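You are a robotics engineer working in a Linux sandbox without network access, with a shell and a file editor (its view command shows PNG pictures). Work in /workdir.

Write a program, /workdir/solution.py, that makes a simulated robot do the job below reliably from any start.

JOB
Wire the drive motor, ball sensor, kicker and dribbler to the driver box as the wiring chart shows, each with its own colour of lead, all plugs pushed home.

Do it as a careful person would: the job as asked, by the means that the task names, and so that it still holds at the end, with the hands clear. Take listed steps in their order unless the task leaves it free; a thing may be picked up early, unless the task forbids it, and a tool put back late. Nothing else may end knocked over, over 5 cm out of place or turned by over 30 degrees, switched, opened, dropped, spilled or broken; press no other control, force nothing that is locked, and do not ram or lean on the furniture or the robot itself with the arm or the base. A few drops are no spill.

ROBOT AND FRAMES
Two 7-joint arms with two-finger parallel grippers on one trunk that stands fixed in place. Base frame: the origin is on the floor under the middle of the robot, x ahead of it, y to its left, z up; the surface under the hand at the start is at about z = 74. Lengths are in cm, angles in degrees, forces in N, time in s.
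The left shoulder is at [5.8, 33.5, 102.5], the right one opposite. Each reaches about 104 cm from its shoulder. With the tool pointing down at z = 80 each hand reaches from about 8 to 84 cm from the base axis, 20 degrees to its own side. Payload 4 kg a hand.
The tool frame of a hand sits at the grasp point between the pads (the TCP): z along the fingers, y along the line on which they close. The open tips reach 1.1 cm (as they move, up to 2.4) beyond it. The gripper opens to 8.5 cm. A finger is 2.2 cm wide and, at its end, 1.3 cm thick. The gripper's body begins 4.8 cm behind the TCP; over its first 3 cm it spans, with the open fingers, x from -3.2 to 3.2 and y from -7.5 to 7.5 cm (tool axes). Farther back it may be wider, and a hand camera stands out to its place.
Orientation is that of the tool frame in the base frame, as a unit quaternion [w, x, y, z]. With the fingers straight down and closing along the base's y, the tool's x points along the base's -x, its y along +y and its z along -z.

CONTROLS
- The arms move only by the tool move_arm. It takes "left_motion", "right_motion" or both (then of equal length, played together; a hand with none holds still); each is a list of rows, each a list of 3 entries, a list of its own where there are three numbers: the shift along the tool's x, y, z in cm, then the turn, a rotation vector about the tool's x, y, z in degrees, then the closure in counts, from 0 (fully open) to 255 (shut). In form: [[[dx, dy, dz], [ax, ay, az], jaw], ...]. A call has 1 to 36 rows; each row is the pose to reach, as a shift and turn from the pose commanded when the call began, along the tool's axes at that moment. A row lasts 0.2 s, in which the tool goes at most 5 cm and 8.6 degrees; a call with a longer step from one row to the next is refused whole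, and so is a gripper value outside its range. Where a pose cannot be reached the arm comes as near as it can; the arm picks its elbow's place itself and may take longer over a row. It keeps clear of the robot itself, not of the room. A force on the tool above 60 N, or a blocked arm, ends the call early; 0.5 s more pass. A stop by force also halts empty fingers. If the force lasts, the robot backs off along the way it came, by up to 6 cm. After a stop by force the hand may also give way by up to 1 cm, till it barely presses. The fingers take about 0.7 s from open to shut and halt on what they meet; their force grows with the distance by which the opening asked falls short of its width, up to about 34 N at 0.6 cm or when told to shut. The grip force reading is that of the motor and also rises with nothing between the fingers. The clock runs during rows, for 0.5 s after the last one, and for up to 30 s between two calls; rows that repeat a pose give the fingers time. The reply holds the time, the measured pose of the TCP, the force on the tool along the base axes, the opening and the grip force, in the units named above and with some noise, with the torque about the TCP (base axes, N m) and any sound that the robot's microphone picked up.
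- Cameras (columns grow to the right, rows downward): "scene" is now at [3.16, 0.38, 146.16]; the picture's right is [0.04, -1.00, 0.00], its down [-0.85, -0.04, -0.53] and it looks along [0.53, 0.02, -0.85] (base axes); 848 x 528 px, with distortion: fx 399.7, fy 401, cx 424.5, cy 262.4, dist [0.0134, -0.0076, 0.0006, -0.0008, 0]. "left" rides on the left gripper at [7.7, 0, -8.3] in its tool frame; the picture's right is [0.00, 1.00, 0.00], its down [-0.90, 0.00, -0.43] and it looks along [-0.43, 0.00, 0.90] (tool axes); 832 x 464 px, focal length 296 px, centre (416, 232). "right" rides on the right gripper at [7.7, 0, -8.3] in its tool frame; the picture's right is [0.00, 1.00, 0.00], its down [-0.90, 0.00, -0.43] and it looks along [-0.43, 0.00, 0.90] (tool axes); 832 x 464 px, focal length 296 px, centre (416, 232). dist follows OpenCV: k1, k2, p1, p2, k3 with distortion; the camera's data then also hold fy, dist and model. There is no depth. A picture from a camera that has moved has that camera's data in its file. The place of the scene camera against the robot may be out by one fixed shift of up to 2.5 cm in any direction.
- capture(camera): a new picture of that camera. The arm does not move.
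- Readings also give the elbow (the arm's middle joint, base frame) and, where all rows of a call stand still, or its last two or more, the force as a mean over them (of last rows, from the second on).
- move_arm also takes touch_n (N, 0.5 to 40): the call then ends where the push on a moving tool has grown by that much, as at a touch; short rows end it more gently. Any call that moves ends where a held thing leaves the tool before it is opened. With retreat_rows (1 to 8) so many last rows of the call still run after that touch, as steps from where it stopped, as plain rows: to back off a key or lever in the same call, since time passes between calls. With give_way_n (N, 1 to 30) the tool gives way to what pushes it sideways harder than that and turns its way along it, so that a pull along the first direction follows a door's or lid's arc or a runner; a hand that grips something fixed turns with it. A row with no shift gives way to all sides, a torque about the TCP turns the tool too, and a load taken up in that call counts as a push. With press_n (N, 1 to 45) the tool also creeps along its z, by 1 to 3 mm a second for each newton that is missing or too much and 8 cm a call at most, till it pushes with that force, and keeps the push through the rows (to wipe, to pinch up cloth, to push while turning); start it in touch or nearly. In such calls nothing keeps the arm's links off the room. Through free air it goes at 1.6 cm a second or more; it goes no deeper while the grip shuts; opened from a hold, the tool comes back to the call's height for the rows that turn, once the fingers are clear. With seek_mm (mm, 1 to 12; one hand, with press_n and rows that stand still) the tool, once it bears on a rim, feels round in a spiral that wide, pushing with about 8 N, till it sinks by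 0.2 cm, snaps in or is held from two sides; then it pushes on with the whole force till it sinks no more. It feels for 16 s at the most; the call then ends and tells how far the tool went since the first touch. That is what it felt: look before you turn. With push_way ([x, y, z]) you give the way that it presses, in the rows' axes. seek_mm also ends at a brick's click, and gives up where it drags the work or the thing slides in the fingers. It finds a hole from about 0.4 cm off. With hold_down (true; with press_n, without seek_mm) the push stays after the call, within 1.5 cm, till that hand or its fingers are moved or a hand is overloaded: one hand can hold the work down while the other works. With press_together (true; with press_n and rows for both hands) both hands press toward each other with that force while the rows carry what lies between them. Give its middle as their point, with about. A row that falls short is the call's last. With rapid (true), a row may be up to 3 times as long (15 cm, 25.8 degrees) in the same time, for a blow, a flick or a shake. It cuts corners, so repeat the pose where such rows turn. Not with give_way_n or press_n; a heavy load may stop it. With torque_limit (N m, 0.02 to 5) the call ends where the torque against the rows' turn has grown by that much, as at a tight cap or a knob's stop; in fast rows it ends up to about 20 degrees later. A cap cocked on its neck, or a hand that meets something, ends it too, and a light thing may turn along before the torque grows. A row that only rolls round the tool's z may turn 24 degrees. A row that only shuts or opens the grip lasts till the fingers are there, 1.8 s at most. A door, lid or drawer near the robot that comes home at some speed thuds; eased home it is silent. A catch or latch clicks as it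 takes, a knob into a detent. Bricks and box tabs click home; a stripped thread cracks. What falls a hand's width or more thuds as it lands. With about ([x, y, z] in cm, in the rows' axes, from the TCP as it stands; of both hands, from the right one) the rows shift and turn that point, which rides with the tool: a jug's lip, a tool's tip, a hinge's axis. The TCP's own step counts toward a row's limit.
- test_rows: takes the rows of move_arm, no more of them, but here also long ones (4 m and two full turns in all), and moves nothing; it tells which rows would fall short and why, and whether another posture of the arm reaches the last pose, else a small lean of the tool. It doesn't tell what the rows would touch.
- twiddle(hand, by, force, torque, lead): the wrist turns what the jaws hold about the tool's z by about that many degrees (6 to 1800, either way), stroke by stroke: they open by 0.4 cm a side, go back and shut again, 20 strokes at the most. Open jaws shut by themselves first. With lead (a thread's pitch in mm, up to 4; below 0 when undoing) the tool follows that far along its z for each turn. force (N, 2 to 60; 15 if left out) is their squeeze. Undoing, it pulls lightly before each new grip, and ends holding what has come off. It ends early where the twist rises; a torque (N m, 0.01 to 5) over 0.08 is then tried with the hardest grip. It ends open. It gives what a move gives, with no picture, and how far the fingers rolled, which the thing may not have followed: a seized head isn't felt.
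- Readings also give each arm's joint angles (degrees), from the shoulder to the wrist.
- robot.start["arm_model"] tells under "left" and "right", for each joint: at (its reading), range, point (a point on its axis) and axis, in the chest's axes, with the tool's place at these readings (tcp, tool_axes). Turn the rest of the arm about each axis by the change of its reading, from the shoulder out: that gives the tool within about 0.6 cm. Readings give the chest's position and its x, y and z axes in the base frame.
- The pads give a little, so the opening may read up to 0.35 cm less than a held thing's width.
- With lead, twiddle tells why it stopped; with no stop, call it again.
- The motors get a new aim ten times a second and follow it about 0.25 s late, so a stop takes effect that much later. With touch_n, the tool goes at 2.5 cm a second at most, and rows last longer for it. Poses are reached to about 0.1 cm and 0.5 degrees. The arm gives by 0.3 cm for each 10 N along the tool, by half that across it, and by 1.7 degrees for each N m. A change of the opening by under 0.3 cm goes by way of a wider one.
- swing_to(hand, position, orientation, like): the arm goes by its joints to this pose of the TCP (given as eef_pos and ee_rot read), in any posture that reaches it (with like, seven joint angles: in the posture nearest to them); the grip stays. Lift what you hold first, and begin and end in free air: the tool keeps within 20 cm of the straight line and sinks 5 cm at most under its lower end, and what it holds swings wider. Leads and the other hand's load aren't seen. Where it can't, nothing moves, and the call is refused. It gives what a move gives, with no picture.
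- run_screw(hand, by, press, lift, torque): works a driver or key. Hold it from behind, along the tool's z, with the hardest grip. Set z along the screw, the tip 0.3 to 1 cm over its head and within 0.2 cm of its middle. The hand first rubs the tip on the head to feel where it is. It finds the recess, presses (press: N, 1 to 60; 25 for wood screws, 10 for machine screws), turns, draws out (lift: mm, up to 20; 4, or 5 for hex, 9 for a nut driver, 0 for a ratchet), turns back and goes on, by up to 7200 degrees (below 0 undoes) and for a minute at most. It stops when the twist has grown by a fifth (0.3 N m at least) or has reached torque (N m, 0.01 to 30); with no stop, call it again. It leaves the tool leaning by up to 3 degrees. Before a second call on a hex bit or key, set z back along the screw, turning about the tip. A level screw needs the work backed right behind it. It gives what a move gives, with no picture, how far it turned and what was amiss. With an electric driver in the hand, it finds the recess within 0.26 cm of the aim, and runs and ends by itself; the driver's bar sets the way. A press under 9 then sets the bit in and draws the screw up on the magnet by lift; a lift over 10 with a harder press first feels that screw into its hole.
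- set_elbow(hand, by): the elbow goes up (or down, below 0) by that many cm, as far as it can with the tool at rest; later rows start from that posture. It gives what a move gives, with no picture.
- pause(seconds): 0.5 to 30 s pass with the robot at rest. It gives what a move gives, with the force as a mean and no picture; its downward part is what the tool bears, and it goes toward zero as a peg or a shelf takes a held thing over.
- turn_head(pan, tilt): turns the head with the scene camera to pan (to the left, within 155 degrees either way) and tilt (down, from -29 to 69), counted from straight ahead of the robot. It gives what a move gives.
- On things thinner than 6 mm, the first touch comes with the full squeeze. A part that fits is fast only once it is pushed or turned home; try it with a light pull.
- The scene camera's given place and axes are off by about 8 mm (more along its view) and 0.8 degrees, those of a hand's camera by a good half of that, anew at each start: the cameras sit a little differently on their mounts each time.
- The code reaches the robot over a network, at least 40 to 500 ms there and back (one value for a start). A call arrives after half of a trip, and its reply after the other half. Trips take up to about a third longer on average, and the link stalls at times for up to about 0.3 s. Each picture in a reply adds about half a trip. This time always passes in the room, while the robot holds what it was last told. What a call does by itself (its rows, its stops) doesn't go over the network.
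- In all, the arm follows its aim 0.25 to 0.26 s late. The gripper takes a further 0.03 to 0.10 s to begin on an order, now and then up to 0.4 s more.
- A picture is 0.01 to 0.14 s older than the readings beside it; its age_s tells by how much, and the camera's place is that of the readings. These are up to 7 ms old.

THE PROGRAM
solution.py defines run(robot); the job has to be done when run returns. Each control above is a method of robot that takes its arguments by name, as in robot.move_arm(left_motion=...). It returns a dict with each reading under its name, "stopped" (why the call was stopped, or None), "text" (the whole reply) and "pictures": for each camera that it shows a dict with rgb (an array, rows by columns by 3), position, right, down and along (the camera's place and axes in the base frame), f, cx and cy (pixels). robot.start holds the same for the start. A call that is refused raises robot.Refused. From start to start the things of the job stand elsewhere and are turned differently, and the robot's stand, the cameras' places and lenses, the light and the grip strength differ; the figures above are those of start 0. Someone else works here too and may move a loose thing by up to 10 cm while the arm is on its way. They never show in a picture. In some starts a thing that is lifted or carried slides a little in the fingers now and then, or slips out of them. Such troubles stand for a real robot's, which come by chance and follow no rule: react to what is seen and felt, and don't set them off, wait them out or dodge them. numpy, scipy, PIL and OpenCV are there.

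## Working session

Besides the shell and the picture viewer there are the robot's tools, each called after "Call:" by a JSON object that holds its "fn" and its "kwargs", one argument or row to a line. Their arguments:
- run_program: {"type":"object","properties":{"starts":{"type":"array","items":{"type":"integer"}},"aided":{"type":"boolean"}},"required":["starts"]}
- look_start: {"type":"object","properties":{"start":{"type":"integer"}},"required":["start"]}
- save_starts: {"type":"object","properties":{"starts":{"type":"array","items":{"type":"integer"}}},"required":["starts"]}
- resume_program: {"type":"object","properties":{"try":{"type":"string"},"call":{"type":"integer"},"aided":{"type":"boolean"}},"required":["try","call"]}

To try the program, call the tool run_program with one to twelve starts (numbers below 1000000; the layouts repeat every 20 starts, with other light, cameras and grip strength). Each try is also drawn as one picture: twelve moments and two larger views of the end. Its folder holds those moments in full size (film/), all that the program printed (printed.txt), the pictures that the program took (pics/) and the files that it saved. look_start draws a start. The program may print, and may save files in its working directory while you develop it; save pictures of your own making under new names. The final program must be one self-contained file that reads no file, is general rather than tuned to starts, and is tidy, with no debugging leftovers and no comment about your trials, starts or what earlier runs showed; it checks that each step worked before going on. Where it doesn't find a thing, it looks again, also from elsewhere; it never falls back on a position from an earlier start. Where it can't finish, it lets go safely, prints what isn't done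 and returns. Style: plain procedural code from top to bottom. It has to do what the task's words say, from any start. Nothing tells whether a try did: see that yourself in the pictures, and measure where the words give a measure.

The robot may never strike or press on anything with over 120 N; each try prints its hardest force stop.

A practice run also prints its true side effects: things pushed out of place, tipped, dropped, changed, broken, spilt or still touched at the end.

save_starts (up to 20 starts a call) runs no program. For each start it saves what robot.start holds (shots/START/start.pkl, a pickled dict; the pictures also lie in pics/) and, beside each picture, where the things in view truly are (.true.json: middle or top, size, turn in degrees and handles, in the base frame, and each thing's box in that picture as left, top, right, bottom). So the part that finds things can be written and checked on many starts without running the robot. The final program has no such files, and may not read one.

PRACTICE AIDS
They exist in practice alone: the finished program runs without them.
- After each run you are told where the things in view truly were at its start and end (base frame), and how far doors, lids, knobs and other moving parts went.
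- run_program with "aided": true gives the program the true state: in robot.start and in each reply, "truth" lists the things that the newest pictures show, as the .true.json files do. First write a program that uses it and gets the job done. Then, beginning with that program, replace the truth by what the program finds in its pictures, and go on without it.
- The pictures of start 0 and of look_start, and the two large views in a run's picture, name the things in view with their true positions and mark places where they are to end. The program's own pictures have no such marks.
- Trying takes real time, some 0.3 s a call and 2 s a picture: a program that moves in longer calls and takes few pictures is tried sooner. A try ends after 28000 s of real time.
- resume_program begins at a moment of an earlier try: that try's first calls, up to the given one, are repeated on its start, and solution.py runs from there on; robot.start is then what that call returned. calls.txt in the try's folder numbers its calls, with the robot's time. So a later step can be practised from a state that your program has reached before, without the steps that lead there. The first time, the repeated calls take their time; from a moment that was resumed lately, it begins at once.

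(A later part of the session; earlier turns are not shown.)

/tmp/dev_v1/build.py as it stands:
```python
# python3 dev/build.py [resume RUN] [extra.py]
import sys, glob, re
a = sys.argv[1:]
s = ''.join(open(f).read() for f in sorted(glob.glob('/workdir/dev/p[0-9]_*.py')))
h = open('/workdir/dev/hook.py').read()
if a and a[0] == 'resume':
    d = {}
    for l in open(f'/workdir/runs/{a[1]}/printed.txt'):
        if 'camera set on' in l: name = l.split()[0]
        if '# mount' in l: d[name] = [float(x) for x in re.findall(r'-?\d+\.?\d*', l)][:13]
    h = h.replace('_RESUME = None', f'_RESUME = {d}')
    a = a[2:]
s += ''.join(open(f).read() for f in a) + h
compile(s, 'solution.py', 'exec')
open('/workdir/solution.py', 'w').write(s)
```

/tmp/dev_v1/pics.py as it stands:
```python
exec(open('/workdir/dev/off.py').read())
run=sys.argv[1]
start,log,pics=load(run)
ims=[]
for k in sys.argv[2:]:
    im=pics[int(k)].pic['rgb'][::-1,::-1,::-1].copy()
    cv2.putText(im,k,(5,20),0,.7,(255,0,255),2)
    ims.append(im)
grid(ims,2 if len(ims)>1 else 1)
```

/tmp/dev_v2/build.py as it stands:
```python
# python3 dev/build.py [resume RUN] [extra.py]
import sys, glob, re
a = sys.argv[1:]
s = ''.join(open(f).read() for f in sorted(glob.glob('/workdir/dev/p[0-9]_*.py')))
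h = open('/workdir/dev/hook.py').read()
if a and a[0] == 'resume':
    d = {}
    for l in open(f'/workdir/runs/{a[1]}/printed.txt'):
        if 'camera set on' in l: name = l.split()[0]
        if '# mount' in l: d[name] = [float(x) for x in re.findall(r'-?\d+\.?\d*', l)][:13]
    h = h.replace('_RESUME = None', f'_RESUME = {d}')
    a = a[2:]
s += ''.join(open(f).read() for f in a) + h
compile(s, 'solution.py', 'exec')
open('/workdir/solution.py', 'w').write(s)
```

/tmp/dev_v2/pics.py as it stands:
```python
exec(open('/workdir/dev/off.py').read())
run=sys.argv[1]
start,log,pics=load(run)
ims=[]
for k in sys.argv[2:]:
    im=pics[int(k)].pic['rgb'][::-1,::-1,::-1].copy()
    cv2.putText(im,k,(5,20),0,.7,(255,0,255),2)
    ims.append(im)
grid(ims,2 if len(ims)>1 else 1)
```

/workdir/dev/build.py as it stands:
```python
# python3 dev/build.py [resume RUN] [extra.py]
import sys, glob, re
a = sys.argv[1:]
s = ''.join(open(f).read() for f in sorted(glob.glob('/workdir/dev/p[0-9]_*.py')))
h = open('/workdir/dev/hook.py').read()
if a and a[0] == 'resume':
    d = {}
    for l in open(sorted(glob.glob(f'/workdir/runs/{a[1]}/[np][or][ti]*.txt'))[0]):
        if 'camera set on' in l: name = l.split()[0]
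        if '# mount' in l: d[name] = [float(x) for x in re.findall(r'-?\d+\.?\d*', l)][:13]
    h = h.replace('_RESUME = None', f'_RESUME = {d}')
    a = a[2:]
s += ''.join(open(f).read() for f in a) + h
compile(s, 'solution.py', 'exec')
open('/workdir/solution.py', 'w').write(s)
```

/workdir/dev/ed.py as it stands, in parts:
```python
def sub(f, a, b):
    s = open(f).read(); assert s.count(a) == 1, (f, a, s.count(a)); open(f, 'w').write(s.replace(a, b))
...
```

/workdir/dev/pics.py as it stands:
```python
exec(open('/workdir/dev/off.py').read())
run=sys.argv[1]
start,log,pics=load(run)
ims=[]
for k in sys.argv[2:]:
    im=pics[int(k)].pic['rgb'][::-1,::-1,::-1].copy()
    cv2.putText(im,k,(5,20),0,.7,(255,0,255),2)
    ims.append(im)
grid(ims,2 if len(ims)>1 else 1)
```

```bash
cd /workdir; sed -n 1,300p dev/p4_handle.py
```

```text
# ---------------------------------------------------------------- choosing a grip

def hand_shape(gap):
    """Fingers and body, each by its half sizes along x and y at heights over the finger tips."""
    pad = gap / 2
    return (np.array([[0, 1.1, pad + 1.3], [3.6, 1.1, pad + 1.3], [4.3, 1.35, pad + 2.7],
                      [5.1, 1.35, pad + 3.3], [9.3, 1.35, 6.6], [10.3, 1.35, 6.4]]),
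            np.array([[4.5, 1.95, pad + 1.6], [7.1, 1.95, 2.6], [7.2, 3.2, 3.8], [10.2, 3.2, 3.8],
                      [10.3, 3.8, 4.3], [26, 4.5, 4.5]]))


@lru_cache
def hand_points(gap):
    edges = np.vstack([np.linspace(part[:-1], part[1:], 6).reshape(-1, 3)
                       for part in hand_shape(gap)])
    quarter = np.c_[edges[:, 1:], TIP - edges[:, 0]]
    return np.vstack([quarter * [x, y, 1] for x, y in product((-1, 1), (-1, 0, 1))]
                     + [CAMERA_IN_TOOL + ball(3.2)])


def rig_clearance(place, axes, gap):
    x, y, z = (place + hand_points(gap) @ axes.T).T
    return min(np.max([front - x, least - np.abs(y), np.abs(y) - most, z - top], axis=0).min()
               for front, least, most, top in RIG_BLOCKS)


def lead_clearance(balls, place, axes, gap):
    """How far the fingers stay from these balls as they come down along the tool and shut."""
    x, y, z = ((balls[:, :3] - place) @ axes).T
    heights, half_x, half_y = hand_shape(gap)[0].T
    apart = np.max([np.abs(x) - np.interp(TIP - z, heights, half_x),
                    np.abs(y) - np.interp(TIP - z, heights, half_y), z - TIP], axis=0)
    return (apart - balls[:, 3]).min(initial=9.0)


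def new_grip(balls, place, angles, gap, cost):
    """A pose for the open fingers with its cost, or None if the rig or a lead is in the way."""
    axes = tool_axes(angles)
    room = lead_clearance(balls, place, axes, gap)
    if room < 0.02 or min(rig_clearance(place - back * axes[:, 2], axes, gap)
                          for back in (0, HOVER / 2, HOVER)) < 0.15:
        return None
    return SimpleNamespace(place=place, angles=angles, gap=gap, room=room,
                           cost=cost + 4 * max(0.4 - room, 0))


def fits_at_socket(hold):
    place, angles = pose_for(hold, SOCKETS[0] - PLUG_HALF[0] * X)
    return angles[1] < 35 and rig_clearance(place, tool_axes(angles), RELEASE_GAP) > 0.1


def plug_grips(scene, plug):
    """The free ways to take a plug by its sides."""
    tail = on_plug(plug, np.outer((-1.5, -3.2), X))
    balls = obstacles(scene, plug, (plug.colour, tail))
    balls = balls[np.linalg.norm(balls[:, :2] - plug.centre[:2], axis=1) < 9]
    pitch = np.degrees(np.arcsin(plug.axes[2, 0]))
    grips = []
    for lean, ahead, depth, gap in product((10, 4, 20), (0.2, 0.6, 1.0, -0.2), (1.9, 2.25),
                                           (3.0, 2.4, 2.0)):
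        angles = np.array([yaw_of(plug.axes[:, 0]), lean + pitch, 0])
        axes = tool_axes(angles)
        place = plug.centre - axes @ [-ahead, 0, depth]
        lack = max(0.12 - (place + hand_points(gap) @ axes.T)[:, 2].min(), 0)
        cost = (0.03 * abs(lean - 10) + 0.8 * abs(ahead - 0.2) + 1.5 * (depth - 1.9)
                + 0.4 * (3.0 - gap))
        grip = new_grip(balls, place - lack * axes[:, 2], angles, gap, cost)
        if grip and fits_at_socket(hold_of(plug, grip.place, axes)):
            grips.append(changed(grip, end_angles=np.array([0, lean, 0])))
    return grips


def cable_grips(scene, colour):
    """The free ways to take a lead by its cable, each with the link of its chain that it holds."""
    path, lengths = scene.leads[colour].points, scene.leads[colour].lengths
    grips = []
    for index in range(2, len(path) - 2):
        point, way = path[index], path[index - 1] - path[index + 1]
        if off_table(point) > -1 or np.linalg.norm(way) > 5:
            continue
        balls = obstacles(scene, None, (colour, path[max(index - 2, 1):min(index + 3, len(path) - 1)]))
        for turn, lean in product((0, 180), (0, 12, -12)):
            angles = np.array([wrapped(yaw_of(way) + turn), lean, 0])
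            tips = np.r_[point[:2], max(point[2] - 0.9, 0) + 1.1 * np.sin(np.radians(abs(lean)))]
            grip = new_grip(balls, tips - TIP * tool_axes(angles)[:, 2], angles, CABLE_GAP,
                            0.03 * abs(lean) + 0.3 * point[2] + 0.5 * excess(off_table(point) + 4))
            if grip:
                grips.append(changed(grip, point=point, end_angles=None,
                                     link=int(LINKS * lengths[index] / LEAD_LENGTH)))
    return grips


def reachable(hand, flipped, grip):
    """The grip, turned the way round in which the arm can also go on to its end, or None."""
    yaw = grip.angles[0]
    for start_yaw in (yaw, yaw - 360 * np.sign(yaw))[:1 + (abs(yaw) > 150)]:
        start = np.r_[start_yaw, grip.angles[1:]]
        end = start + [grip.turn, 0, 0] if grip.end_angles is None else grip.end_angles
        poses = [(grip.place + HOVER * Z, share * start) for share in (0, 0.5, 1)]
        poses += zip(np.linspace(grip.place, grip.end, 5), np.linspace(start, end, 5))
        poses += [(grip.end + 7 * Z, end)]
        if all(joint_room(hand, poses[:count], flipped) > 5 for count in (1, 4, None)):
            return changed(grip, angles=start)
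    return None


def changed(thing, **changes):
    return SimpleNamespace(**{**vars(thing), **changes})


def best_grip(hand, flipped, grips):
    """The least troublesome of these grips that the arm can take and carry to its end, or None."""
    hopeless = set()
    for grip in sorted(grips, key=lambda grip: grip.cost):
        if (*grip.angles, *grip.end) not in hopeless:
            found = reachable(hand, flipped, grip)
            if found:
                return found
            hopeless.add((*grip.angles, *grip.end))
    return None


def clear_of_rig(grip):
    """Whether the hand stays clear of the rig on the way from a grip to its end."""
    return all(rig_clearance(grip.place + share * (grip.end - grip.place),
                             tool_axes(grip.angles + [share * grip.turn, 0, 0]), grip.gap) > 0.3
               for share in (0.5, 1))


def bound_for(grips, socket):
    return [changed(grip, end=SOCKETS[socket] + [-1.6, 0, 2]) for grip in grips]


# ---------------------------------------------------------------- foreseeing how a lead moves

def inside_loops(job, colours, places, margin):
    """How far these places lie within the V that each of these leads makes once plugged in."""
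    depths = [np.zeros(places.shape[:-1])]
    for colour in colours:
        left, right = SOCKETS[job.wiring[colour], 1]
        along = places[..., 0] + np.sqrt(LEAD_LENGTH ** 2 - (left - right) ** 2) / 2 - 0.6
        aside = np.abs(places[..., 1] - (left + right) / 2)
        depths.append(margin + np.min([along, (left - right) / 2 - aside,
                                       0.7 * (2.5 + along - aside)], axis=0))
    return np.max(depths, axis=0)


def out_of_reach(hand, places, margin=0.0):
    """By how much these places are too near or too far for a hand to work there with ease."""
    shoulder = to_rig(hand, SHOULDER * [1, hand.side, 1])
    distance = np.linalg.norm((places - shoulder)[..., :2], axis=-1)
    return excess(np.maximum(EASY_REACH[0] - distance, distance - EASY_REACH[1]) + margin)


def out_of_the_way(job, sockets, places):
    """By how much no one hand can bring a plug from these places to each of these sockets."""
    return np.mean([np.min([out_of_reach(hand, places, 4.0)
                            + out_of_reach(hand, SOCKETS[socket] - 15 * X) for hand in job.hands],
                           axis=0) for socket in sockets], axis=0)


def hemmed_in(plug):
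    """Whether a plug lies so near to the rig that the hand has no room there."""
    axes = tool_axes((yaw_of(plug.axes[:, 0]), 10, 0))
    return rig_clearance(plug.centre - 2.25 * axes[:, 2], axes, 2.0) < 0.3


def crowding(balls, places, wanted):
    distance = KDTree(balls[::4, :2]).query(places[..., :2], distance_upper_bound=wanted)[0]
    return excess(wanted - distance)


def slide(chain, link, shifts, turns, loose):
    """How a lead lies after each step, as the fingers shift and turn one link of its chain.

    The chain is springy, and rubs on the table mostly with its plugs; of those, one that is not
    loose stays put. Each row of shifts and turns is a step, each column another move.
    """
    friction = np.full(LINKS + 1, CABLE_FRICTION)
    friction[:2] = (PLUG_FRICTION, CABLE_FRICTION) if loose[0] else 1.0
    friction[-2:] = (CABLE_FRICTION, PLUG_FRICTION) if loose[1] else 1.0
    points = chain @ [1, 1j, 0]
    levers = np.abs(np.diff(points)) * np.tri(LINKS + 1, LINKS, -1)
    levers -= levers[link:link + 2].mean(0)
    joints = np.diff(np.eye(LINKS), axis=0)
    springs, held = joints.T @ joints * LINKS / LEAD_LENGTH, 50 * np.eye(LINKS)[link]
    start = np.unwrap(np.angle(np.diff(points)))
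    angles, change, states = np.tile(start, (shifts.shape[1], 1)), 0, [points]
    for grip, turn in zip(points[link:link + 2].mean() + shifts @ [1, 1j, 0], np.radians(turns)):
        before, angles = angles, angles + 0.7 * change
        for _ in range(3):
            ways = np.exp(1j * angles)
            slips = grip[:, None] + ways @ levers.T - states[-1]
            rub = friction / np.maximum(np.abs(slips), 0.05)
            stiffness = ((levers.T * rub[:, None]) @ levers * (ways[..., None] / ways[:, None]).real
                         + springs + np.diag(held + 0.02))
            torques = (((rub * slips) @ levers / ways).imag + (angles - 0.8 * start) @ springs
                       + held * (angles - start - turn[:, None]))
            angles = angles - np.linalg.solve(stiffness, torques[..., None])[..., 0].clip(-0.3, 0.3)
        change = angles - before
        states.append(grip[:, None] + np.exp(1j * angles) @ levers.T)
    return np.real(np.array(states[1:])[..., None] * [1, -1j, 0])


def bending(chains):
    """The angle at each joint of these chains."""
    links = np.diff(chains @ [1, 1j, 0])
    return np.angle(links[..., 1:] * links[..., :-1].conj())


def self_crossings(chains):
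    points = chains @ [1, 1j, 0]
    sides = ((points[..., None, :] - points[..., :-1, None]) / np.diff(points)[..., None]).imag
    straddles = sides[..., 1:] * sides[..., :-1] < -1e-6
    return (straddles & straddles.swapaxes(-1, -2)).sum((-1, -2)) / 2


def awkwardness(job, scene, colour, chains, earlier, sockets):
    """How hard it will be to bring the first end of each of these chains to these sockets.

    It is to lie clear of the rig, the table's edge, all leads and where the earlier ones hang.
    """
    balls, places = other_leads(scene, colour), chains[..., 0, :]
    own = np.linalg.norm(chains[..., 4:, :] - places[..., None, :], axis=-1).min(-1)
    return (0.3 * crowding(balls, places, 5.0) + 0.7 * crowding(balls, places, 3.0)
            + 0.5 * crowding(balls, chains[..., :LINKS // 2, :], 5.0).mean(-1)
            + 1.5 * excess(5 - own) + 2 * self_crossings(chains) + 0.6 * excess(places[..., 0] + 7.5)
            + 0.4 * excess(off_table(places) + 6) + 1.5 * excess(off_table(places) + 3.5)
            + 0.2 * inside_loops(job, earlier, places, 2 * LOOP_MARGIN)
            + 0.5 * inside_loops(job, earlier, places, LOOP_MARGIN + 1)
            + 0.4 * out_of_the_way(job, sockets, places))


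def loose_ends(scene, colour):
    """For each end of a lead's chain, whether it is loose."""
    return [all(np.linalg.norm((plug.centre - end)[:2]) > 0.01 for plug in scene.seats.values())
            for end in scene.leads[colour].chain[[0, -1]]]


def hangs_over_edge(scene, colour):
    return off_table(scene.leads[colour].chain[[0, -1]]).max() > -2


def plan_pulls(job, scene, colour, link, earlier):
    """The pulls on this link that best lay a lead's plugs in the open: shift, turn and cost.

    There is one for each hand and each way to turn the fingers.
    """
    def so_far(values):
        return np.maximum.accumulate(values)

    chain, loose = scene.leads[colour].chain, loose_ends(scene, colour)
    balls, distances = other_leads(scene, colour), np.arange(2.0, 29.0, 2.0)[:, None]
    yaws, rates = np.array(list(product(range(0, 360, 15), (-2.0, 0.0, 2.0)))).T
    shifts, turns = distances[..., None] * [heading(yaw) for yaw in yaws], distances * rates
    chains, goals = slide(chain, link, shifts, turns, loose), chain[link:link + 2].mean(0) + shifts
    brushes = so_far(excess(crowding(balls, chains, 2.0) - crowding(balls, chain, 2.0)))
    overhang = so_far(excess(off_table(chains) - np.maximum(off_table(chain), -3)))
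    costs = (0.05 * distances + 0.01 * np.abs(turns) + 0.3 * crowding(balls, goals, 5.0)
             + 0.8 * so_far(crowding(balls[balls[:, 2] > DRAG_HEIGHT - 0.5], goals, 2.0))
             + 0.4 * np.abs(bending(chains) - bending(chain)).sum(-1)
             + brushes.mean(-1) + 0.3 * overhang.max(-1)
             + 0.5 * excess(chains[..., 3:-3, 0].max(-1) + 2)
             + 99 * ((goals[..., 0] > -7) | (off_table(goals) > -5))
             + 9 * (np.linalg.norm((chains - chain)[..., [0, -1], :], axis=-1).max(-1) < 3))
    for end, way, length in ((0, 1, link + 0.5), (-1, -1, LINKS - link - 0.5)):
        if loose[end]:
            costs += 0.8 * brushes[..., end] + 2 * overhang[..., end] + awkwardness(
                job, scene, colour, chains[..., ::way, :], earlier, free_sockets(job, scene, colour))
        else:
            taut = np.linalg.norm(goals - chain[end], axis=-1) - length * LEAD_LENGTH / LINKS
            costs += 2 * excess(taut + 5) + 99 * (length < 4)
    pulls = []
    for hand, rate in product(job.hands, np.unique(rates)):
        totals = np.where(rates == rate, costs + 2 * out_of_reach(hand, goals), np.inf)
        best = np.unravel_index(totals.argmin(), totals.shape)
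        pulls.append((shifts[best], turns[best], totals[best], chains[best]))
    return pulls


def trouble_for_mate(job, scene, plug, socket):
    """How awkwardly a lead's other end will lie once this plug has been carried to a socket."""
    chain = scene.leads[plug.colour].chain
    if np.linalg.norm(chain[-1] - plug.centre) < np.linalg.norm(chain[0] - plug.centre):
        chain = chain[::-1]
    (x, y, _), (_, socket_y, _) = plug.centre, SOCKETS[socket]
    stops = np.array([[x, y, 0], [min(x, -8), y, 0], [-8, socket_y, 0], [-2, socket_y, 0]]) - [x, y, 0]
    turns = -yaw_of(plug.axes[:, 0]) * np.array([0, 0, 1, 1])
    shifts, turns = (np.concatenate([np.linspace(start, stop, count) for start, stop, count
                                     in zip(values, values[1:], (4, 24, 4))]) for values in (stops, turns))
    chains = slide(chain, 0, shifts[:, None], turns[:, None], (True, True))[:, 0, ::-1]
    left = [other for other in job.wiring[plug.colour] if other != socket]
    return (awkwardness(job, scene, plug.colour, chains[-1], [], left)
            + excess(off_table(chains[:, 0]).max() + 8))


def free_sockets(job, scene, colour):
    return [socket for socket in job.wiring[colour] if socket not in scene.seats]
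```

```bash
cd /workdir; sed -n 300,600p dev/p4_handle.py; cat dev/hook.py; cat dev/ed.py dev/plan.py dev/sum.py
```

```text
    return [socket for socket in job.wiring[colour] if socket not in scene.seats]


def loose_mates(scene, plug):
    return [other for other in scene.loose if other.colour == plug.colour and other is not plug]


# ---------------------------------------------------------------- taking and carrying a lead

def hover_over(job, hand, grip):
    """Bring the open fingers over a grip, keeping out from over the rig; gives a view or None."""
    place = grip.place - HOVER * tool_axes(grip.angles)[:, 2]
    hand.jaw = jaw_for(grip.gap)
    rise(job, hand, 16)
    if (travel(job, hand, [min(place[0], -10), place[1], 18], grip.angles)
            and move(job, hand, [(place, grip.angles)], step=2.0, settle=1)):
        return mark_leads(look(job, hand))
    return None


def come_down(job, hand, grip, allowance):
    """Lower the open fingers along the tool onto a grip; False if they stop short of it."""
    hand.jaw = jaw_for(grip.gap)
    along = tool_axes(grip.angles)[:, 2]
    if (move(job, hand, [(grip.place - (HOVER - 1) * along, grip.angles)])
            and line_up(job, hand, grip.place - 2.2 * along, grip.angles, touch_n=4)):
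        move(job, hand, [(grip.place, grip.angles)], step=0.25, settle=1, touch_n=3)
    note('down', tool_pose(job, hand)[0] - grip.place, reading(job, hand, 'force'))
    return tool_pose(job, hand)[0][2] < grip.place[2] + allowance


def shut_on(job, hand, width):
    """Shut in two stages, the second only if nothing wider than expected is in the fingers."""
    first = set_gap(job, hand, width + 0.15)
    note('first', first, reading(job, hand, 'finger_force'), reading(job, hand, 'force'))
    if first > width + 0.27 or np.linalg.norm(reading(job, hand, 'force')) > 7:
        return False
    set_gap(job, hand, 0)
    note('gap', reading(job, hand, 'finger_gap'), reading(job, hand, 'force'))
    return holds(job, hand, width)


def holds(job, hand, width):
    return -0.31 < reading(job, hand, 'finger_gap') - width < 0.2


def let_go(job, hand, gap):
    set_gap(job, hand, gap)
    shift_by(job, hand, 7 * Z, step=1.5, settle=1)


def hold_of(plug, tcp, axes):
    """How a plug lies in the tool frame once the fingers have shut on it."""
    along = plug.axes[:, 0] @ axes
    lean = np.degrees(np.arctan2(along[2], -along[0]))
    return new_plug(plug.colour, (plug.centre - tcp) @ axes * [1, 0, 1], tool_axes((0, lean, 0)).T)


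def held_plug(job, hand, hold):
    tcp, axes = tool_pose(job, hand)
    return new_plug(hold.colour, tcp + axes @ hold.centre, axes @ hold.axes)


def pose_for(hold, centre, nose_up=0.0):
    """The tool's pose that puts the held plug here, pointing at the sockets but for nose_up."""
    along, to_pin = hold.axes[:, 0], PLUG_HALF[0] + PIN[hold.colour] / 2
    angles = np.array([0, np.degrees(np.arctan2(along[2], -along[0])) + nose_up, 0])
    return centre + to_pin * X - tool_axes(angles) @ on_plug(hold, to_pin * X), angles


def look_closer(job, step):
    """Hover over a step's grip and map the table anew; gives the scene, or None."""
    view = hover_over(job, step.hand, step.grip)
    return view and map_table([view, *step.scene.views], job.wiring)


def take_plug(job, step):
    """Look at the step's plug closely and grip it; gives how it lies in the tool frame, or None."""
    hand, scene = step.hand, look_closer(job, step)
    plug = scene and next((plug for plug in all_plugs(scene) if plug.colour == step.colour
                           and within(step.plug, plug.centre, 1.0)), None)
    if plug is None:
        return None
    seen = fit_plug(scene.views[:1], plug, (0.4, 0.4, 0.04, 3, 2, 5), (0.5, 0.25, 0.12))
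    note('close', desc(plug), desc(seen))
    if seen.quality < CLEARLY_SEEN or plug.axes[:, 0] @ step.plug.axes[:, 0] < 0.9:
        return None
    plug.centre, plug.axes = seen.centre, seen.axes
    grip = best_grip(hand, hand.flipped, bound_for(plug_grips(scene, plug), step.socket))
    note('grip', grip)
    if grip is None or abs(grip.angles[0] - current_angles(job, hand)[0]) > 40:
        return None
    if come_down(job, hand, grip, 0.35) and shut_on(job, hand, PLUG_WIDTH):
        return hold_of(plug, *tool_pose(job, hand))
    let_go(job, hand, grip.gap)
    return None


def before_socket(colour, socket):
    return seated_plug(colour, socket).centre - (PIN[colour] + STANDOFF) * X


def carry(job, hand, place, angles):
    """Bring what is held to this pose, going low over the table; False if its lead is caught."""
    start, start_angles = tool_pose(job, hand)[0], current_angles(job, hand)
    stops = [(np.r_[start[:2], min(start[2] + 1.5, CARRY_HEIGHT)], start_angles),
             ([min(start[0], -8), start[1], CARRY_HEIGHT], start_angles)]
    above = np.r_[place[:2], CARRY_HEIGHT]
    return (move(job, hand, stops, touch_n=TUG)
            and travel(job, hand, np.minimum(above, [-8, 99, 99]), angles, touch_n=TUG)
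            and move(job, hand, [(above, angles), (place, angles)], touch_n=TUG))


def slacken(job, hand):
    """Yield sideways to a taut lead till it no longer pulls."""
    for _ in range(6):
        pull = felt(job, hand)
        if np.linalg.norm(pull) < 2.5:
            break
        shift = unit(pull) * [1, 1, 0]
        shift[0] = min(shift[0], max(-6 - tool_pose(job, hand)[0][0], 0))
        shift_by(job, hand, shift, settle=2)


def set_down(job, hand, height):
    """Lower what is held till it touches, or the hand is down to this height, and let it go."""
    if reading(job, hand, 'finger_gap') > 0.07:
        slacken(job, hand)
        shift_by(job, hand, min(height - tool_pose(job, hand)[0][2], 0) * Z, step=0.4, touch_n=3)
        slacken(job, hand)
    let_go(job, hand, max(CABLE_GAP, reading(job, hand, 'finger_gap') + 1.2))


def put_back(job, hand, grip):
    """Lay the held plug down where it was taken."""
    if reading(job, hand, 'finger_gap') > 0.07:
        slacken(job, hand)
        carry(job, hand, np.array([min(grip.place[0], -8), grip.place[1], 6]), grip.angles)
    set_down(job, hand, grip.place[2] + 0.2)


def drag(job, step):
    """Pull a lead over the table by its cable; True if it was pulled all the way."""
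    hand, scene, planned = step.hand, look_closer(job, step), step.grip
    if scene is None or step.colour not in scene.leads:
        return False
    grip = best_grip(hand, hand.flipped, [
        changed(grip, end=grip.place + planned.end - planned.place, turn=planned.turn,
                cost=grip.cost + 0.5 * np.linalg.norm(grip.point - planned.point))
        for grip in cable_grips(scene, step.colour)
        if np.linalg.norm(grip.point - planned.point) < 2.0
        and abs(wrapped(grip.angles[0] - planned.angles[0])) < 40
        and depth_inside(scene.views[0], step.colour, grip.point[None])[0] > 0.05])
    if grip is None or abs(grip.angles[0] - planned.angles[0]) > 40 or not clear_of_rig(grip):
        return False
    note('cable grip', grip.place, grip.angles, grip.room, grip.link)
    if not (come_down(job, hand, grip, 0.2) and shut_on(job, hand, 2 * CABLE_RADIUS)):
        let_go(job, hand, CABLE_GAP)
        return False
    balls = other_leads(scene, step.colour)
    passed = KDTree(np.linspace(grip.place, grip.end, 20)[:, :2]).query(balls[:, :2])[0] < 2.5
    top = np.clip(np.percentile(np.r_[balls[passed, 2], 0], 97) + 1.2, DRAG_HEIGHT, CARRY_HEIGHT - TIP)
    lift = max(top + TIP - grip.place[2], 1) * Z
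    arch = 10 * hangs_over_edge(step.scene, step.colour) * Z      # helps a plug up over the edge
    stops = [(grip.place + lift, grip.angles),
             ((grip.place + grip.end) / 2 + lift + arch, grip.angles + [grip.turn / 2, 0, 0]),
             (grip.end + lift, grip.angles + [grip.turn, 0, 0])]
    pulled = move(job, hand, stops, touch_n=TUG) and holds(job, hand, 2 * CABLE_RADIUS)
    note('dragged', pulled, tool_pose(job, hand)[0], reading(job, hand, 'finger_gap'), reading(job, hand, 'force'))
    set_down(job, hand, TIP + 0.6)
    return pulled


# ---------------------------------------------------------------- pushing a plug home

def see_hold(job, hand, hold):
    """How the plug lies in the tool frame by a new picture, or None if it does not show well."""
    view, guess = look(job, hand), held_plug(job, hand, hold)
    plug = fit_plug([view], guess, (0.3, 0.03, 0.3, 0.5, 8, 0.5), (0.8, 0.4, 0.2, 0.1))
    seen = hold_of(plug, *tool_pose(job, hand))
    note('hold', seen.centre, pose_for(seen, np.zeros(3))[1][1], round(plug.quality, 2), 'was', hold.centre, pose_for(hold, np.zeros(3))[1][1])
    return seen if plug.quality > CLEARLY_SEEN else None


def short_of_home(job, hand, hold):
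    return stands_out(held_plug(job, hand, hold))


def snapped(job):
    return 'snap' in job.now['text']


def feel_in(job, hand, force):
    """Let the held plug's pin feel its way into the socket and push it; True if it snaps home."""
    way = X @ tool_pose(job, hand)[1]
    send_rows(job, hand, [[[0, 0, 0], [0, 0, 0], hand.jaw]] * 3, press_n=force, seek_mm=5,
              push_way=way.tolist())
    return snapped(job)


def press_home(job, hand, hold):
    """Push on a plug whose pin is in, keeping it straight and free of side forces.

    True if it snaps in, or bears firmly on the socket's face.
    """
    straight = tool_axes(pose_for(hold, SOCKETS[0])[1])
    shift, firm, is_in = np.zeros(3), 0, False
    for _ in range(14):
        axes = tool_pose(job, hand)[1]
        turn = Rotation.from_matrix(axes.T @ straight).as_rotvec(degrees=True)
        send_rows(job, hand, [[(shift @ axes).tolist(), turn.tolist(), hand.jaw]] * 3,
                  about=on_plug(hold, 1.6 * X).tolist())
        force = felt(job, hand)
        note('   press', short_of_home(job, hand, hold), force)
        is_in |= snapped(job)
        firm += is_in or (force[0] < -20 and short_of_home(job, hand, hold) < HOME_WITHIN)
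        if firm == 4:
            return True
        shift = 0.25 * (force[0] > -20) * X + 0.8 * GIVE * force * [0, 1, 1]
    return is_in


def relieve(job, hand):
    """Give way till the hand no longer presses on what it holds."""
    for _ in range(3):
        force = felt(job, hand) @ tool_pose(job, hand)[1]
        if np.linalg.norm(force) > 3:
            send_rows(job, hand, [[(GIVE * force).tolist(), [0, 0, 0], hand.jaw]] * 2)


def insert(job, hand, hold, socket):
    """Line the held plug up with its socket and push it home; True if it goes in."""
    standoff = before_socket(hold.colour, socket)
    for force in (18, 20, 24):
        hold = see_hold(job, hand, hold) if holds(job, hand, PLUG_WIDTH) else None
        if hold is None or not fits_at_socket(hold):
            break
        line_up(job, hand, *pose_for(hold, standoff, NOSE_UP[hold.colour]), touch_n=TUG)
        shift_by(job, hand, (STANDOFF - 0.1) * X, step=0.1, touch_n=3)
        is_in = feel_in(job, hand, force)
        note('pushed', short_of_home(job, hand, hold), reading(job, hand, 'force'), job.now['stopped'][30:90] if job.now['stopped'] else None)
        if is_in or (short_of_home(job, hand, hold) < PIN[hold.colour] - 0.3
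                     and press_home(job, hand, hold)):
            return True
        relieve(job, hand)
        shift_by(job, hand, (standoff[0] - held_plug(job, hand, hold).centre[0]) * X, step=0.3)
    return False


def release_in_socket(job, step):
    """Let the plug go without disturbing it; True if it then shows home."""
    relieve(job, step.hand)
    let_go(job, step.hand, RELEASE_GAP)
    plug = seated([look(job, step.hand)], step.colour, step.socket)
    note('seat', step.socket, plug and desc(plug))
    return plug is not None and stands_out(plug) < HOME_WITHIN


def plug_in(job, step):
    """Take a loose plug, bring it to its socket and push it home; True if it shows home."""
    hand = step.hand
    hold = take_plug(job, step)
    if hold is None:
        return False
    if (carry(job, hand, *pose_for(hold, before_socket(hold.colour, step.socket)))
            and insert(job, hand, hold, step.socket)):
        return release_in_socket(job, step)
    put_back(job, hand, step.grip)
    return False


def push_again(job, step):
    """Take a plug that stands in its socket and push it fully home; True if it shows home."""
    hold = take_plug(job, step)
    if hold is None:
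        return False
    if press_home(job, step.hand, hold):
        job.pushed_again.add(step.socket)
    return release_in_socket(job, step)


# ---- development only
import pickle as _pickle, time as _time, os as _os
_log = []
def _fmt(v):
    if isinstance(v, SimpleNamespace): return {k: _fmt(x) for k, x in vars(v).items()}
    if isinstance(v, list): return [_fmt(x) for x in v]
    return np.round(v, 2).tolist() if isinstance(v, (np.ndarray, float, np.floating)) else v
def note(*a):
    print('  #', *[_fmt(v) for v in a])
def desc(p):
    return '%s %s ypr %s q %.2f' % (p.colour, np.round(p.centre, 2).tolist(), Rotation.from_matrix(p.axes).as_euler('ZYX', degrees=True).round(1).tolist(), p.quality)
class _Rec:
    def __init__(self, robot):
        self._r = robot; self.start = robot.start; self.Refused = robot.Refused; self.n = 0
    def __getattr__(self, name):
        def call(**kw):
            try:
                r = getattr(self._r, name)(**kw)
            except self._r.Refused as e:
                _log.append((name, kw, str(e))); print('  # refused', len(_log), name, e); raise
            s = dict(r); s['pictures'] = {c: dict(p, rgb=cv2.imencode('.png', p['rgb'])[1]) for c, p in r.get('pictures', {}).items()}
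            _log.append((name, kw, s)); n = len(_log)
            if r.get('stopped'): print('  # stopped', n, r['stopped'][:110])
            for l in r['text'].split('\n'):
                if 'out of reach' in l or 'heard' in l: print('  #', n, l[:200])
            if name == 'capture': print('  # pic', sum(l[0] == 'capture' for l in _log) - 1, 'call', n)
            return r
        return call
_prepare = prepare
_RESUME = None
def prepare(job):
    if _RESUME is None: return _prepare(job)
    job.wiring = {'red': [0, 3], 'yellow': [1, 5], 'blue': [2, 6], 'green': [4, 7]}
    for h in job.hands:
        v = _RESUME[h.name]
        h.mount, h.origin, h.frame, h.camera_offset = np.array(v[:6]), np.array(v[6:9]), turned('Z', v[9]), np.array(v[10:13])
    job.now = job.robot.pause(seconds=0.5)
    for h in job.hands:
        h.parked = bool(np.linalg.norm(np.array(reading(job, h, 'eef_pos')) - np.array(PARK) * [1, h.side, 1]) < 2)
        h.flipped = reading(job, h, 'joint angles')[5] < 0
        h.jaw = min(max(jaw_for(reading(job, h, 'finger_gap')), 0), 255)
_run = run
def run(robot):
    import contextlib, traceback
    t = _time.time()
    with open('notes.txt', 'w') as f, contextlib.redirect_stdout(f):
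        try:
            _run(_Rec(robot))
        except Exception:
            traceback.print_exc(file=f)
            raise
        finally:
            _pickle.dump(({k: v for k, v in robot.start.items() if k != 'pictures'}, _log), open('log.pkl', 'wb'))
            print('  # wall', round(_time.time() - t), 'cpu', round(_time.process_time()))
    print(*open('notes.txt').read().split('\n')[-3:])
def sub(f, a, b):
    s = open(f).read(); assert s.count(a) == 1, (f, a, s.count(a)); open(f, 'w').write(s.replace(a, b))
def cut(f, a, b, new):
    s = open(f).read(); i = s.index(a); j = s.index(b, i) if b else len(s); open(f, 'w').write(s[:i] + new + s[j:])
p1, p2, p3, p4, p5 = ('/workdir/dev/' + n for n in ('p1_head.py', 'p2_see.py', 'p3_plugs.py', 'p4_handle.py', 'p5_main.py'))
# plan.py RUN[@first picture of a survey] ... : what next_step would do, drawn
exec(open('/workdir/dev/off.py').read())
import time
ims=[]; last=None
for a in sys.argv[1:]:
    run,_,k=a.partition('@')
    if run!=last: hands,log,pics=calibrated(run); last=run
    ks=[int(k)+i for i in range(3)] if k else surveys(run)[0][1]
    t0=time.time()
    scene=map_table(views_of(hands,pics,ks),WIRING)
    t1=time.time()
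    for h in hands.values(): h.flipped=True; h.parked=h.name!=pics[ks[0]].cam
    job=SimpleNamespace(hands=[hands['left'],hands['right']],wiring=WIRING,setbacks=[],drags=Counter(),pushed_again=set())
    s=next_step(job,scene); extra=[]
    print(a,hands['left'].origin,'%.1f %.1f s'%(t1-t0,time.time()-t1))
    if s:
        print('   ',s.action.__name__,s.colour,s.hand.name,s.flipped,s.socket,round(s.cost,1),s.grip.place,s.grip.angles,s.grip.end,getattr(s.grip,'link',''),getattr(s.grip,'turn',''))
        extra=[(s.grip.place,s.grip.end)]
    k=5.4
    im=cv2.copyMakeBorder(plot_scene(scene,extra=extra,k=k,paths=False)[:int(36*k)],0,50,0,0,cv2.BORDER_CONSTANT,value=(255,255,255))
    top=lambda p:(int((56-p[1])*k),int((2-p[0])*k))
    cv2.line(im,top((-32,59)),top((-32,-59)),(150,150,150))
    for l in scene.leads.values(): cv2.polylines(im,[np.array([top(q) for q in l.chain])],False,(90,90,90),1,cv2.LINE_AA)
    if s and s.action is drag: cv2.polylines(im,[np.array([top(q) for q in s.grip.note_ends])],False,(255,0,255),2,cv2.LINE_AA)
    cv2.putText(im,a,(5,im.shape[0]-5),0,.5,(0,0,0),1); cv2.rectangle(im,(0,0),im.shape[1::-1],(0,0,0)); ims.append(im)
grid(ims,3)
import sys,glob,re
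for d in sorted(glob.glob('/workdir/runs/'+sys.argv[1]+'*')):
    out=[]; pic=0
    for l in open(sorted(glob.glob(d+'/[np][or][ti]*.txt'))[0]):
        w=l.split()
        if '# pic' in l: pic=int(w[2])
        elif '# survey' in l: k=pic-2; t=w[2]
        elif l.startswith(('plug_in','drag','push_again')): out.append(f"@{k}:{dict(plug_in='',drag='D',push_again='PUSH')[w[0]]}{w[1][0]}{w[-1] if w[-1]!='None' else ''}{w[4][0].upper()}")
        elif 'FAILED' in l: out.append('FAILED')
        elif '# refused' in l and 'swing_to' not in l: out.append('['+l.strip()[:80]+']')
        elif 'heard' in l and 'snap' not in l: out.append('['+l.strip()[2:40]+']')
        elif '# stopped' in l and not re.search('it sank and bears|changed by as much|held thing left',l): out.append('['+re.sub(r'stopped in row \d+ ','',l.strip()[10:90])+']')
        elif l.startswith(('Not done','All eight','Traceback')) or 'Error' in l: out.append(l.strip()[:100])
    print(d.split('/')[-1],t,' '.join(out))
```

```bash
cd /workdir; python3 - <<'E'
exec(open('dev/ed.py').read())
sub(p4,"""        turn = Rotation.from_matrix(axes.T @ straight).as_rotvec(degrees=True)
""","""        turn = Rotation.from_matrix(axes.T @ straight).as_rotvec(degrees=True)
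        turn /= max(np.linalg.norm(turn) / 7, 1)
""")
sub(p4,"""    sides = ((points[..., None, :] - points[..., :-1, None]) / np.diff(points)[..., None]).imag
""","""    sides = ((points[..., None, :] - points[..., :-1, None]) * np.diff(points)[..., None].conj()).imag
""")
E
python3 dev/build.py; python3 dev/plan.py 020_start56@70; python3 dev/sum.py 020_start56; python3 dev/pics.py 020_start56 71; ls v
```

```text
  # order ['yellow'] []
020_start56@70 [49.03 -0.01 74.06] 4.7 0.2 s
020_start56 982.2 @19:g4L @25:DgL @29:DrL @33:g7R @39:r0L @45:r3R @54:DbL @58:b2L @64:b6L Not done: nothing that is left can be seen and gripped.
a.png
b.png
g0.png
g1.png
g2.png
g3.png
g4.png
```

View /workdir/v/a.png

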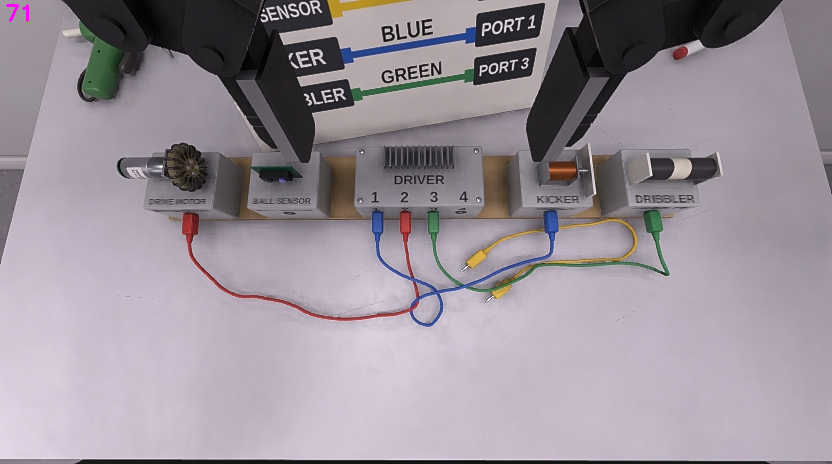

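```bash
cd /workdir; cat dev/off.py dev/pics.py dev/sc.py; ls runs | tail -40
```

```text
import pickle, sys, os, glob
os.chdir('/workdir')
def note(*a):
    import numpy as np
    print('  #', *[np.round(v, 2).tolist() if isinstance(v, (np.ndarray, float, np.floating)) else v for v in a])
for f in sorted(glob.glob('dev/p[0-9]_*.py')):
    exec(compile(open(f).read(), f, 'exec'))
np.set_printoptions(precision=2, suppress=True, linewidth=160)
def load(run):
    start, log = pickle.load(open(f'runs/{run}/log.pkl', 'rb'))
    pics = []; last = start
    for n, (name, kw, r) in enumerate(log, 1):
        if isinstance(r, str): continue
        if name == 'capture':
            p = dict(r['pictures'][kw['camera']]); p['rgb'] = cv2.imdecode(p['rgb'], 1)
            pics.append(SimpleNamespace(call=n, cam=kw['camera'], pic=p, now=last, truth=r.get('truth')))
        elif 'left_eef_pos' in r: last = r
    return start, log, pics
def calibrated(run):
    """hands as the run had them, from its printed mounts"""
    import re
    start, log, pics = load(run)
    hands = {}; name = None
    for l in open(sorted(glob.glob(f'runs/{run}/[np][or][ti]*.txt'))[0]):
        if 'camera set on' in l: name = l.split()[0]
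        if '# mount' in l:
            v = [float(x) for x in re.findall(r'-?\d+\.?\d*', l)]
            h = new_hand(name, 1 if name == 'left' else -1, start)
            h.mount, h.origin, h.frame, h.camera_offset = np.array(v[:6]), np.array(v[6:9]), turned('Z', v[9]), np.array(v[10:13])
            hands[name] = h
    return hands, log, pics
def draw(view, plugs, k=2):
    im = cv2.resize(view.picture['rgb'][..., ::-1], None, fx=k, fy=k, interpolation=cv2.INTER_CUBIC)
    for p in plugs:
        pts, n = outline(view, p)
        for q in project(view, on_plug(p, pts)): cv2.circle(im, tuple(np.round((q + .5) * k * 16 - 8).astype(int)), 14, (255, 0, 255), -1, cv2.LINE_AA, 4)
    return im
def desc(p):
    return '%s %s ypr %s q %.2f' % (p.colour, p.centre, Rotation.from_matrix(p.axes).as_euler('ZYX', degrees=True).round(1), p.quality)
def closeups(run):
    """(pic index of second view, plug) for each 'closer' note"""
    import re
    out = []; k = None
    for l in open(sorted(glob.glob(f'runs/{run}/[np][or][ti]*.txt'))[0]):
        if '# pic' in l: k = int(l.split()[2])
        if '# closer' in l:
            v = [float(x) for x in re.findall(r'-?\d+\.?\d*', l)]
            p = new_plug(l.split()[2], np.array(v[:3]), turned('ZYX', v[3:6])); p.quality = v[6]
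            out.append((k, p))
    return out
def crop(im, c, w, h):
    im = cv2.copyMakeBorder(im, h, h, w, w, cv2.BORDER_CONSTANT)
    x, y = int(c[0]) + w - w // 2, int(c[1]) + h - h // 2
    return im[y:y + h, x:x + w]
def grid(ims, cols, out='v/a.png'):
    ims = list(ims)
    while len(ims) % cols: ims.append(ims[-1] * 0)
    cv2.imwrite(out, np.vstack([np.hstack(ims[i:i + cols]) for i in range(0, len(ims), cols)]))
WIRING={'red': [0, 3], 'yellow': [1, 5], 'blue': [2, 6], 'green': [4, 7]}
BGR={'red':(0,0,220),'yellow':(0,170,220),'blue':(220,80,0),'green':(0,150,0)}
def plot_scene(scene,k=9,paths=True,extra=()):
    """top view and view along x"""
    W,H=int(112*k),int(36*k); im=np.full((H+int(9*k),W,3),255,np.uint8)
    top=lambda p:(int((56-p[1])*k),int((2-p[0])*k)); side=lambda p:(int((56-p[1])*k),int(H+(8.5-p[2])*k))
    cv2.line(im,top((0,35)),top((0,-35)),(120,120,120)); cv2.line(im,side((0,45,0)),side((0,-45,0)),(120,120,120))
    for c,b in scene.cables.items():
        for q in b:
            cv2.circle(im,top(q),max(int(q[3]*k),1),BGR[c],-1 if q[3]<.3 else 1); cv2.circle(im,side(q),1,BGR[c],-1)
    for p in [*scene.seats.values(),*scene.loose]:
        box=on_plug(p,np.array([[-1.4,-.7,0],[1.4,-.7,0],[2.3,0,0],[1.4,.7,0],[-1.4,.7,0]]))
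        cv2.polylines(im,[np.array([top(q) for q in box])],True,BGR[p.colour],2 if p.quality>.5 else 1); cv2.circle(im,side(p.centre),int(.7*k),BGR[p.colour],1)
    if paths:
        for p in scene.loose:
            cv2.polylines(im,[np.array([top(q) for q in cable_path(p,scene.cables[p.colour])])+2],False,(0,0,0),1)
    for a,b in extra: cv2.arrowedLine(im,top(a),top(b),(255,0,255),1,tipLength=.05)
    return im
def _fmt(v):
    if isinstance(v, SimpleNamespace): return {k: _fmt(x) for k, x in vars(v).items()}
    return np.round(v, 2).tolist() if isinstance(v, (np.ndarray, float, np.floating)) else v
def surveys(run):
    """(time, pic indices) of each survey"""
    out=[]; ks=[]
    for l in open(sorted(glob.glob(f'runs/{run}/[np][or][ti]*.txt'))[0]):
        if '# pic' in l: ks.append(int(l.split()[2]))
        if '# survey' in l: out.append((float(l.split()[2]),ks[-3:]))
    return out
def views_of(hands,pics,ks): return [mark_leads(make_view(hands[pics[k].cam],pics[k].pic)) for k in ks]
def photo(pics,k,size=(810,405)): return cv2.resize(pics[k].pic['rgb'][::-1,::-1,::-1],size,interpolation=cv2.INTER_AREA)
exec(open('/workdir/dev/off.py').read())
run=sys.argv[1]
start,log,pics=load(run)
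ims=[]
for k in sys.argv[2:]:
    im=pics[int(k)].pic['rgb'][::-1,::-1,::-1].copy()
    cv2.putText(im,k,(5,20),0,.7,(255,0,255),2)
    ims.append(im)
grid(ims,2 if len(ims)>1 else 1)
# sc.py RUN k0 [k0...]  : map + photo for surveys starting at picture k0
exec(open('/workdir/dev/off.py').read())
ims=[]
args=sys.argv[1:]
for a in args:
    if '_' in a: hands,log,pics=calibrated(a); continue
    ks=[int(x) for x in a.split(',')]
    if len(ks)==1: ks=[ks[0],ks[0]+1,ks[0]+2]
    scene=map_table(views_of(hands,pics,ks),WIRING)
    print(a,' '.join('%s(%.0f,%.0f)%s:%d'%(p.colour[0],*p.centre[:2],'' if p.quality>.5 else '?',len(plug_grips(scene,p))) for p in scene.loose))
    ims+= [plot_scene(scene),photo(pics,ks[0])]
grid(ims,2)
013_start5
013_start6
013_start9
014_start1
015_start1
016_start1
016_start10
016_start14
016_start16
016_start19
016_start5
016_start6
016_start8
017_start14
018_start20
018_start22
018_start23
018_start24
018_start26
018_start27
018_start29
018_start31
018_start32
018_start33
018_start34
018_start35
019_start21
019_start25
019_start28
019_start30
019_start36
019_start38
020_start41
020_start45
020_start48
020_start50
020_start56
020_start57
020_start58
020_start59
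```

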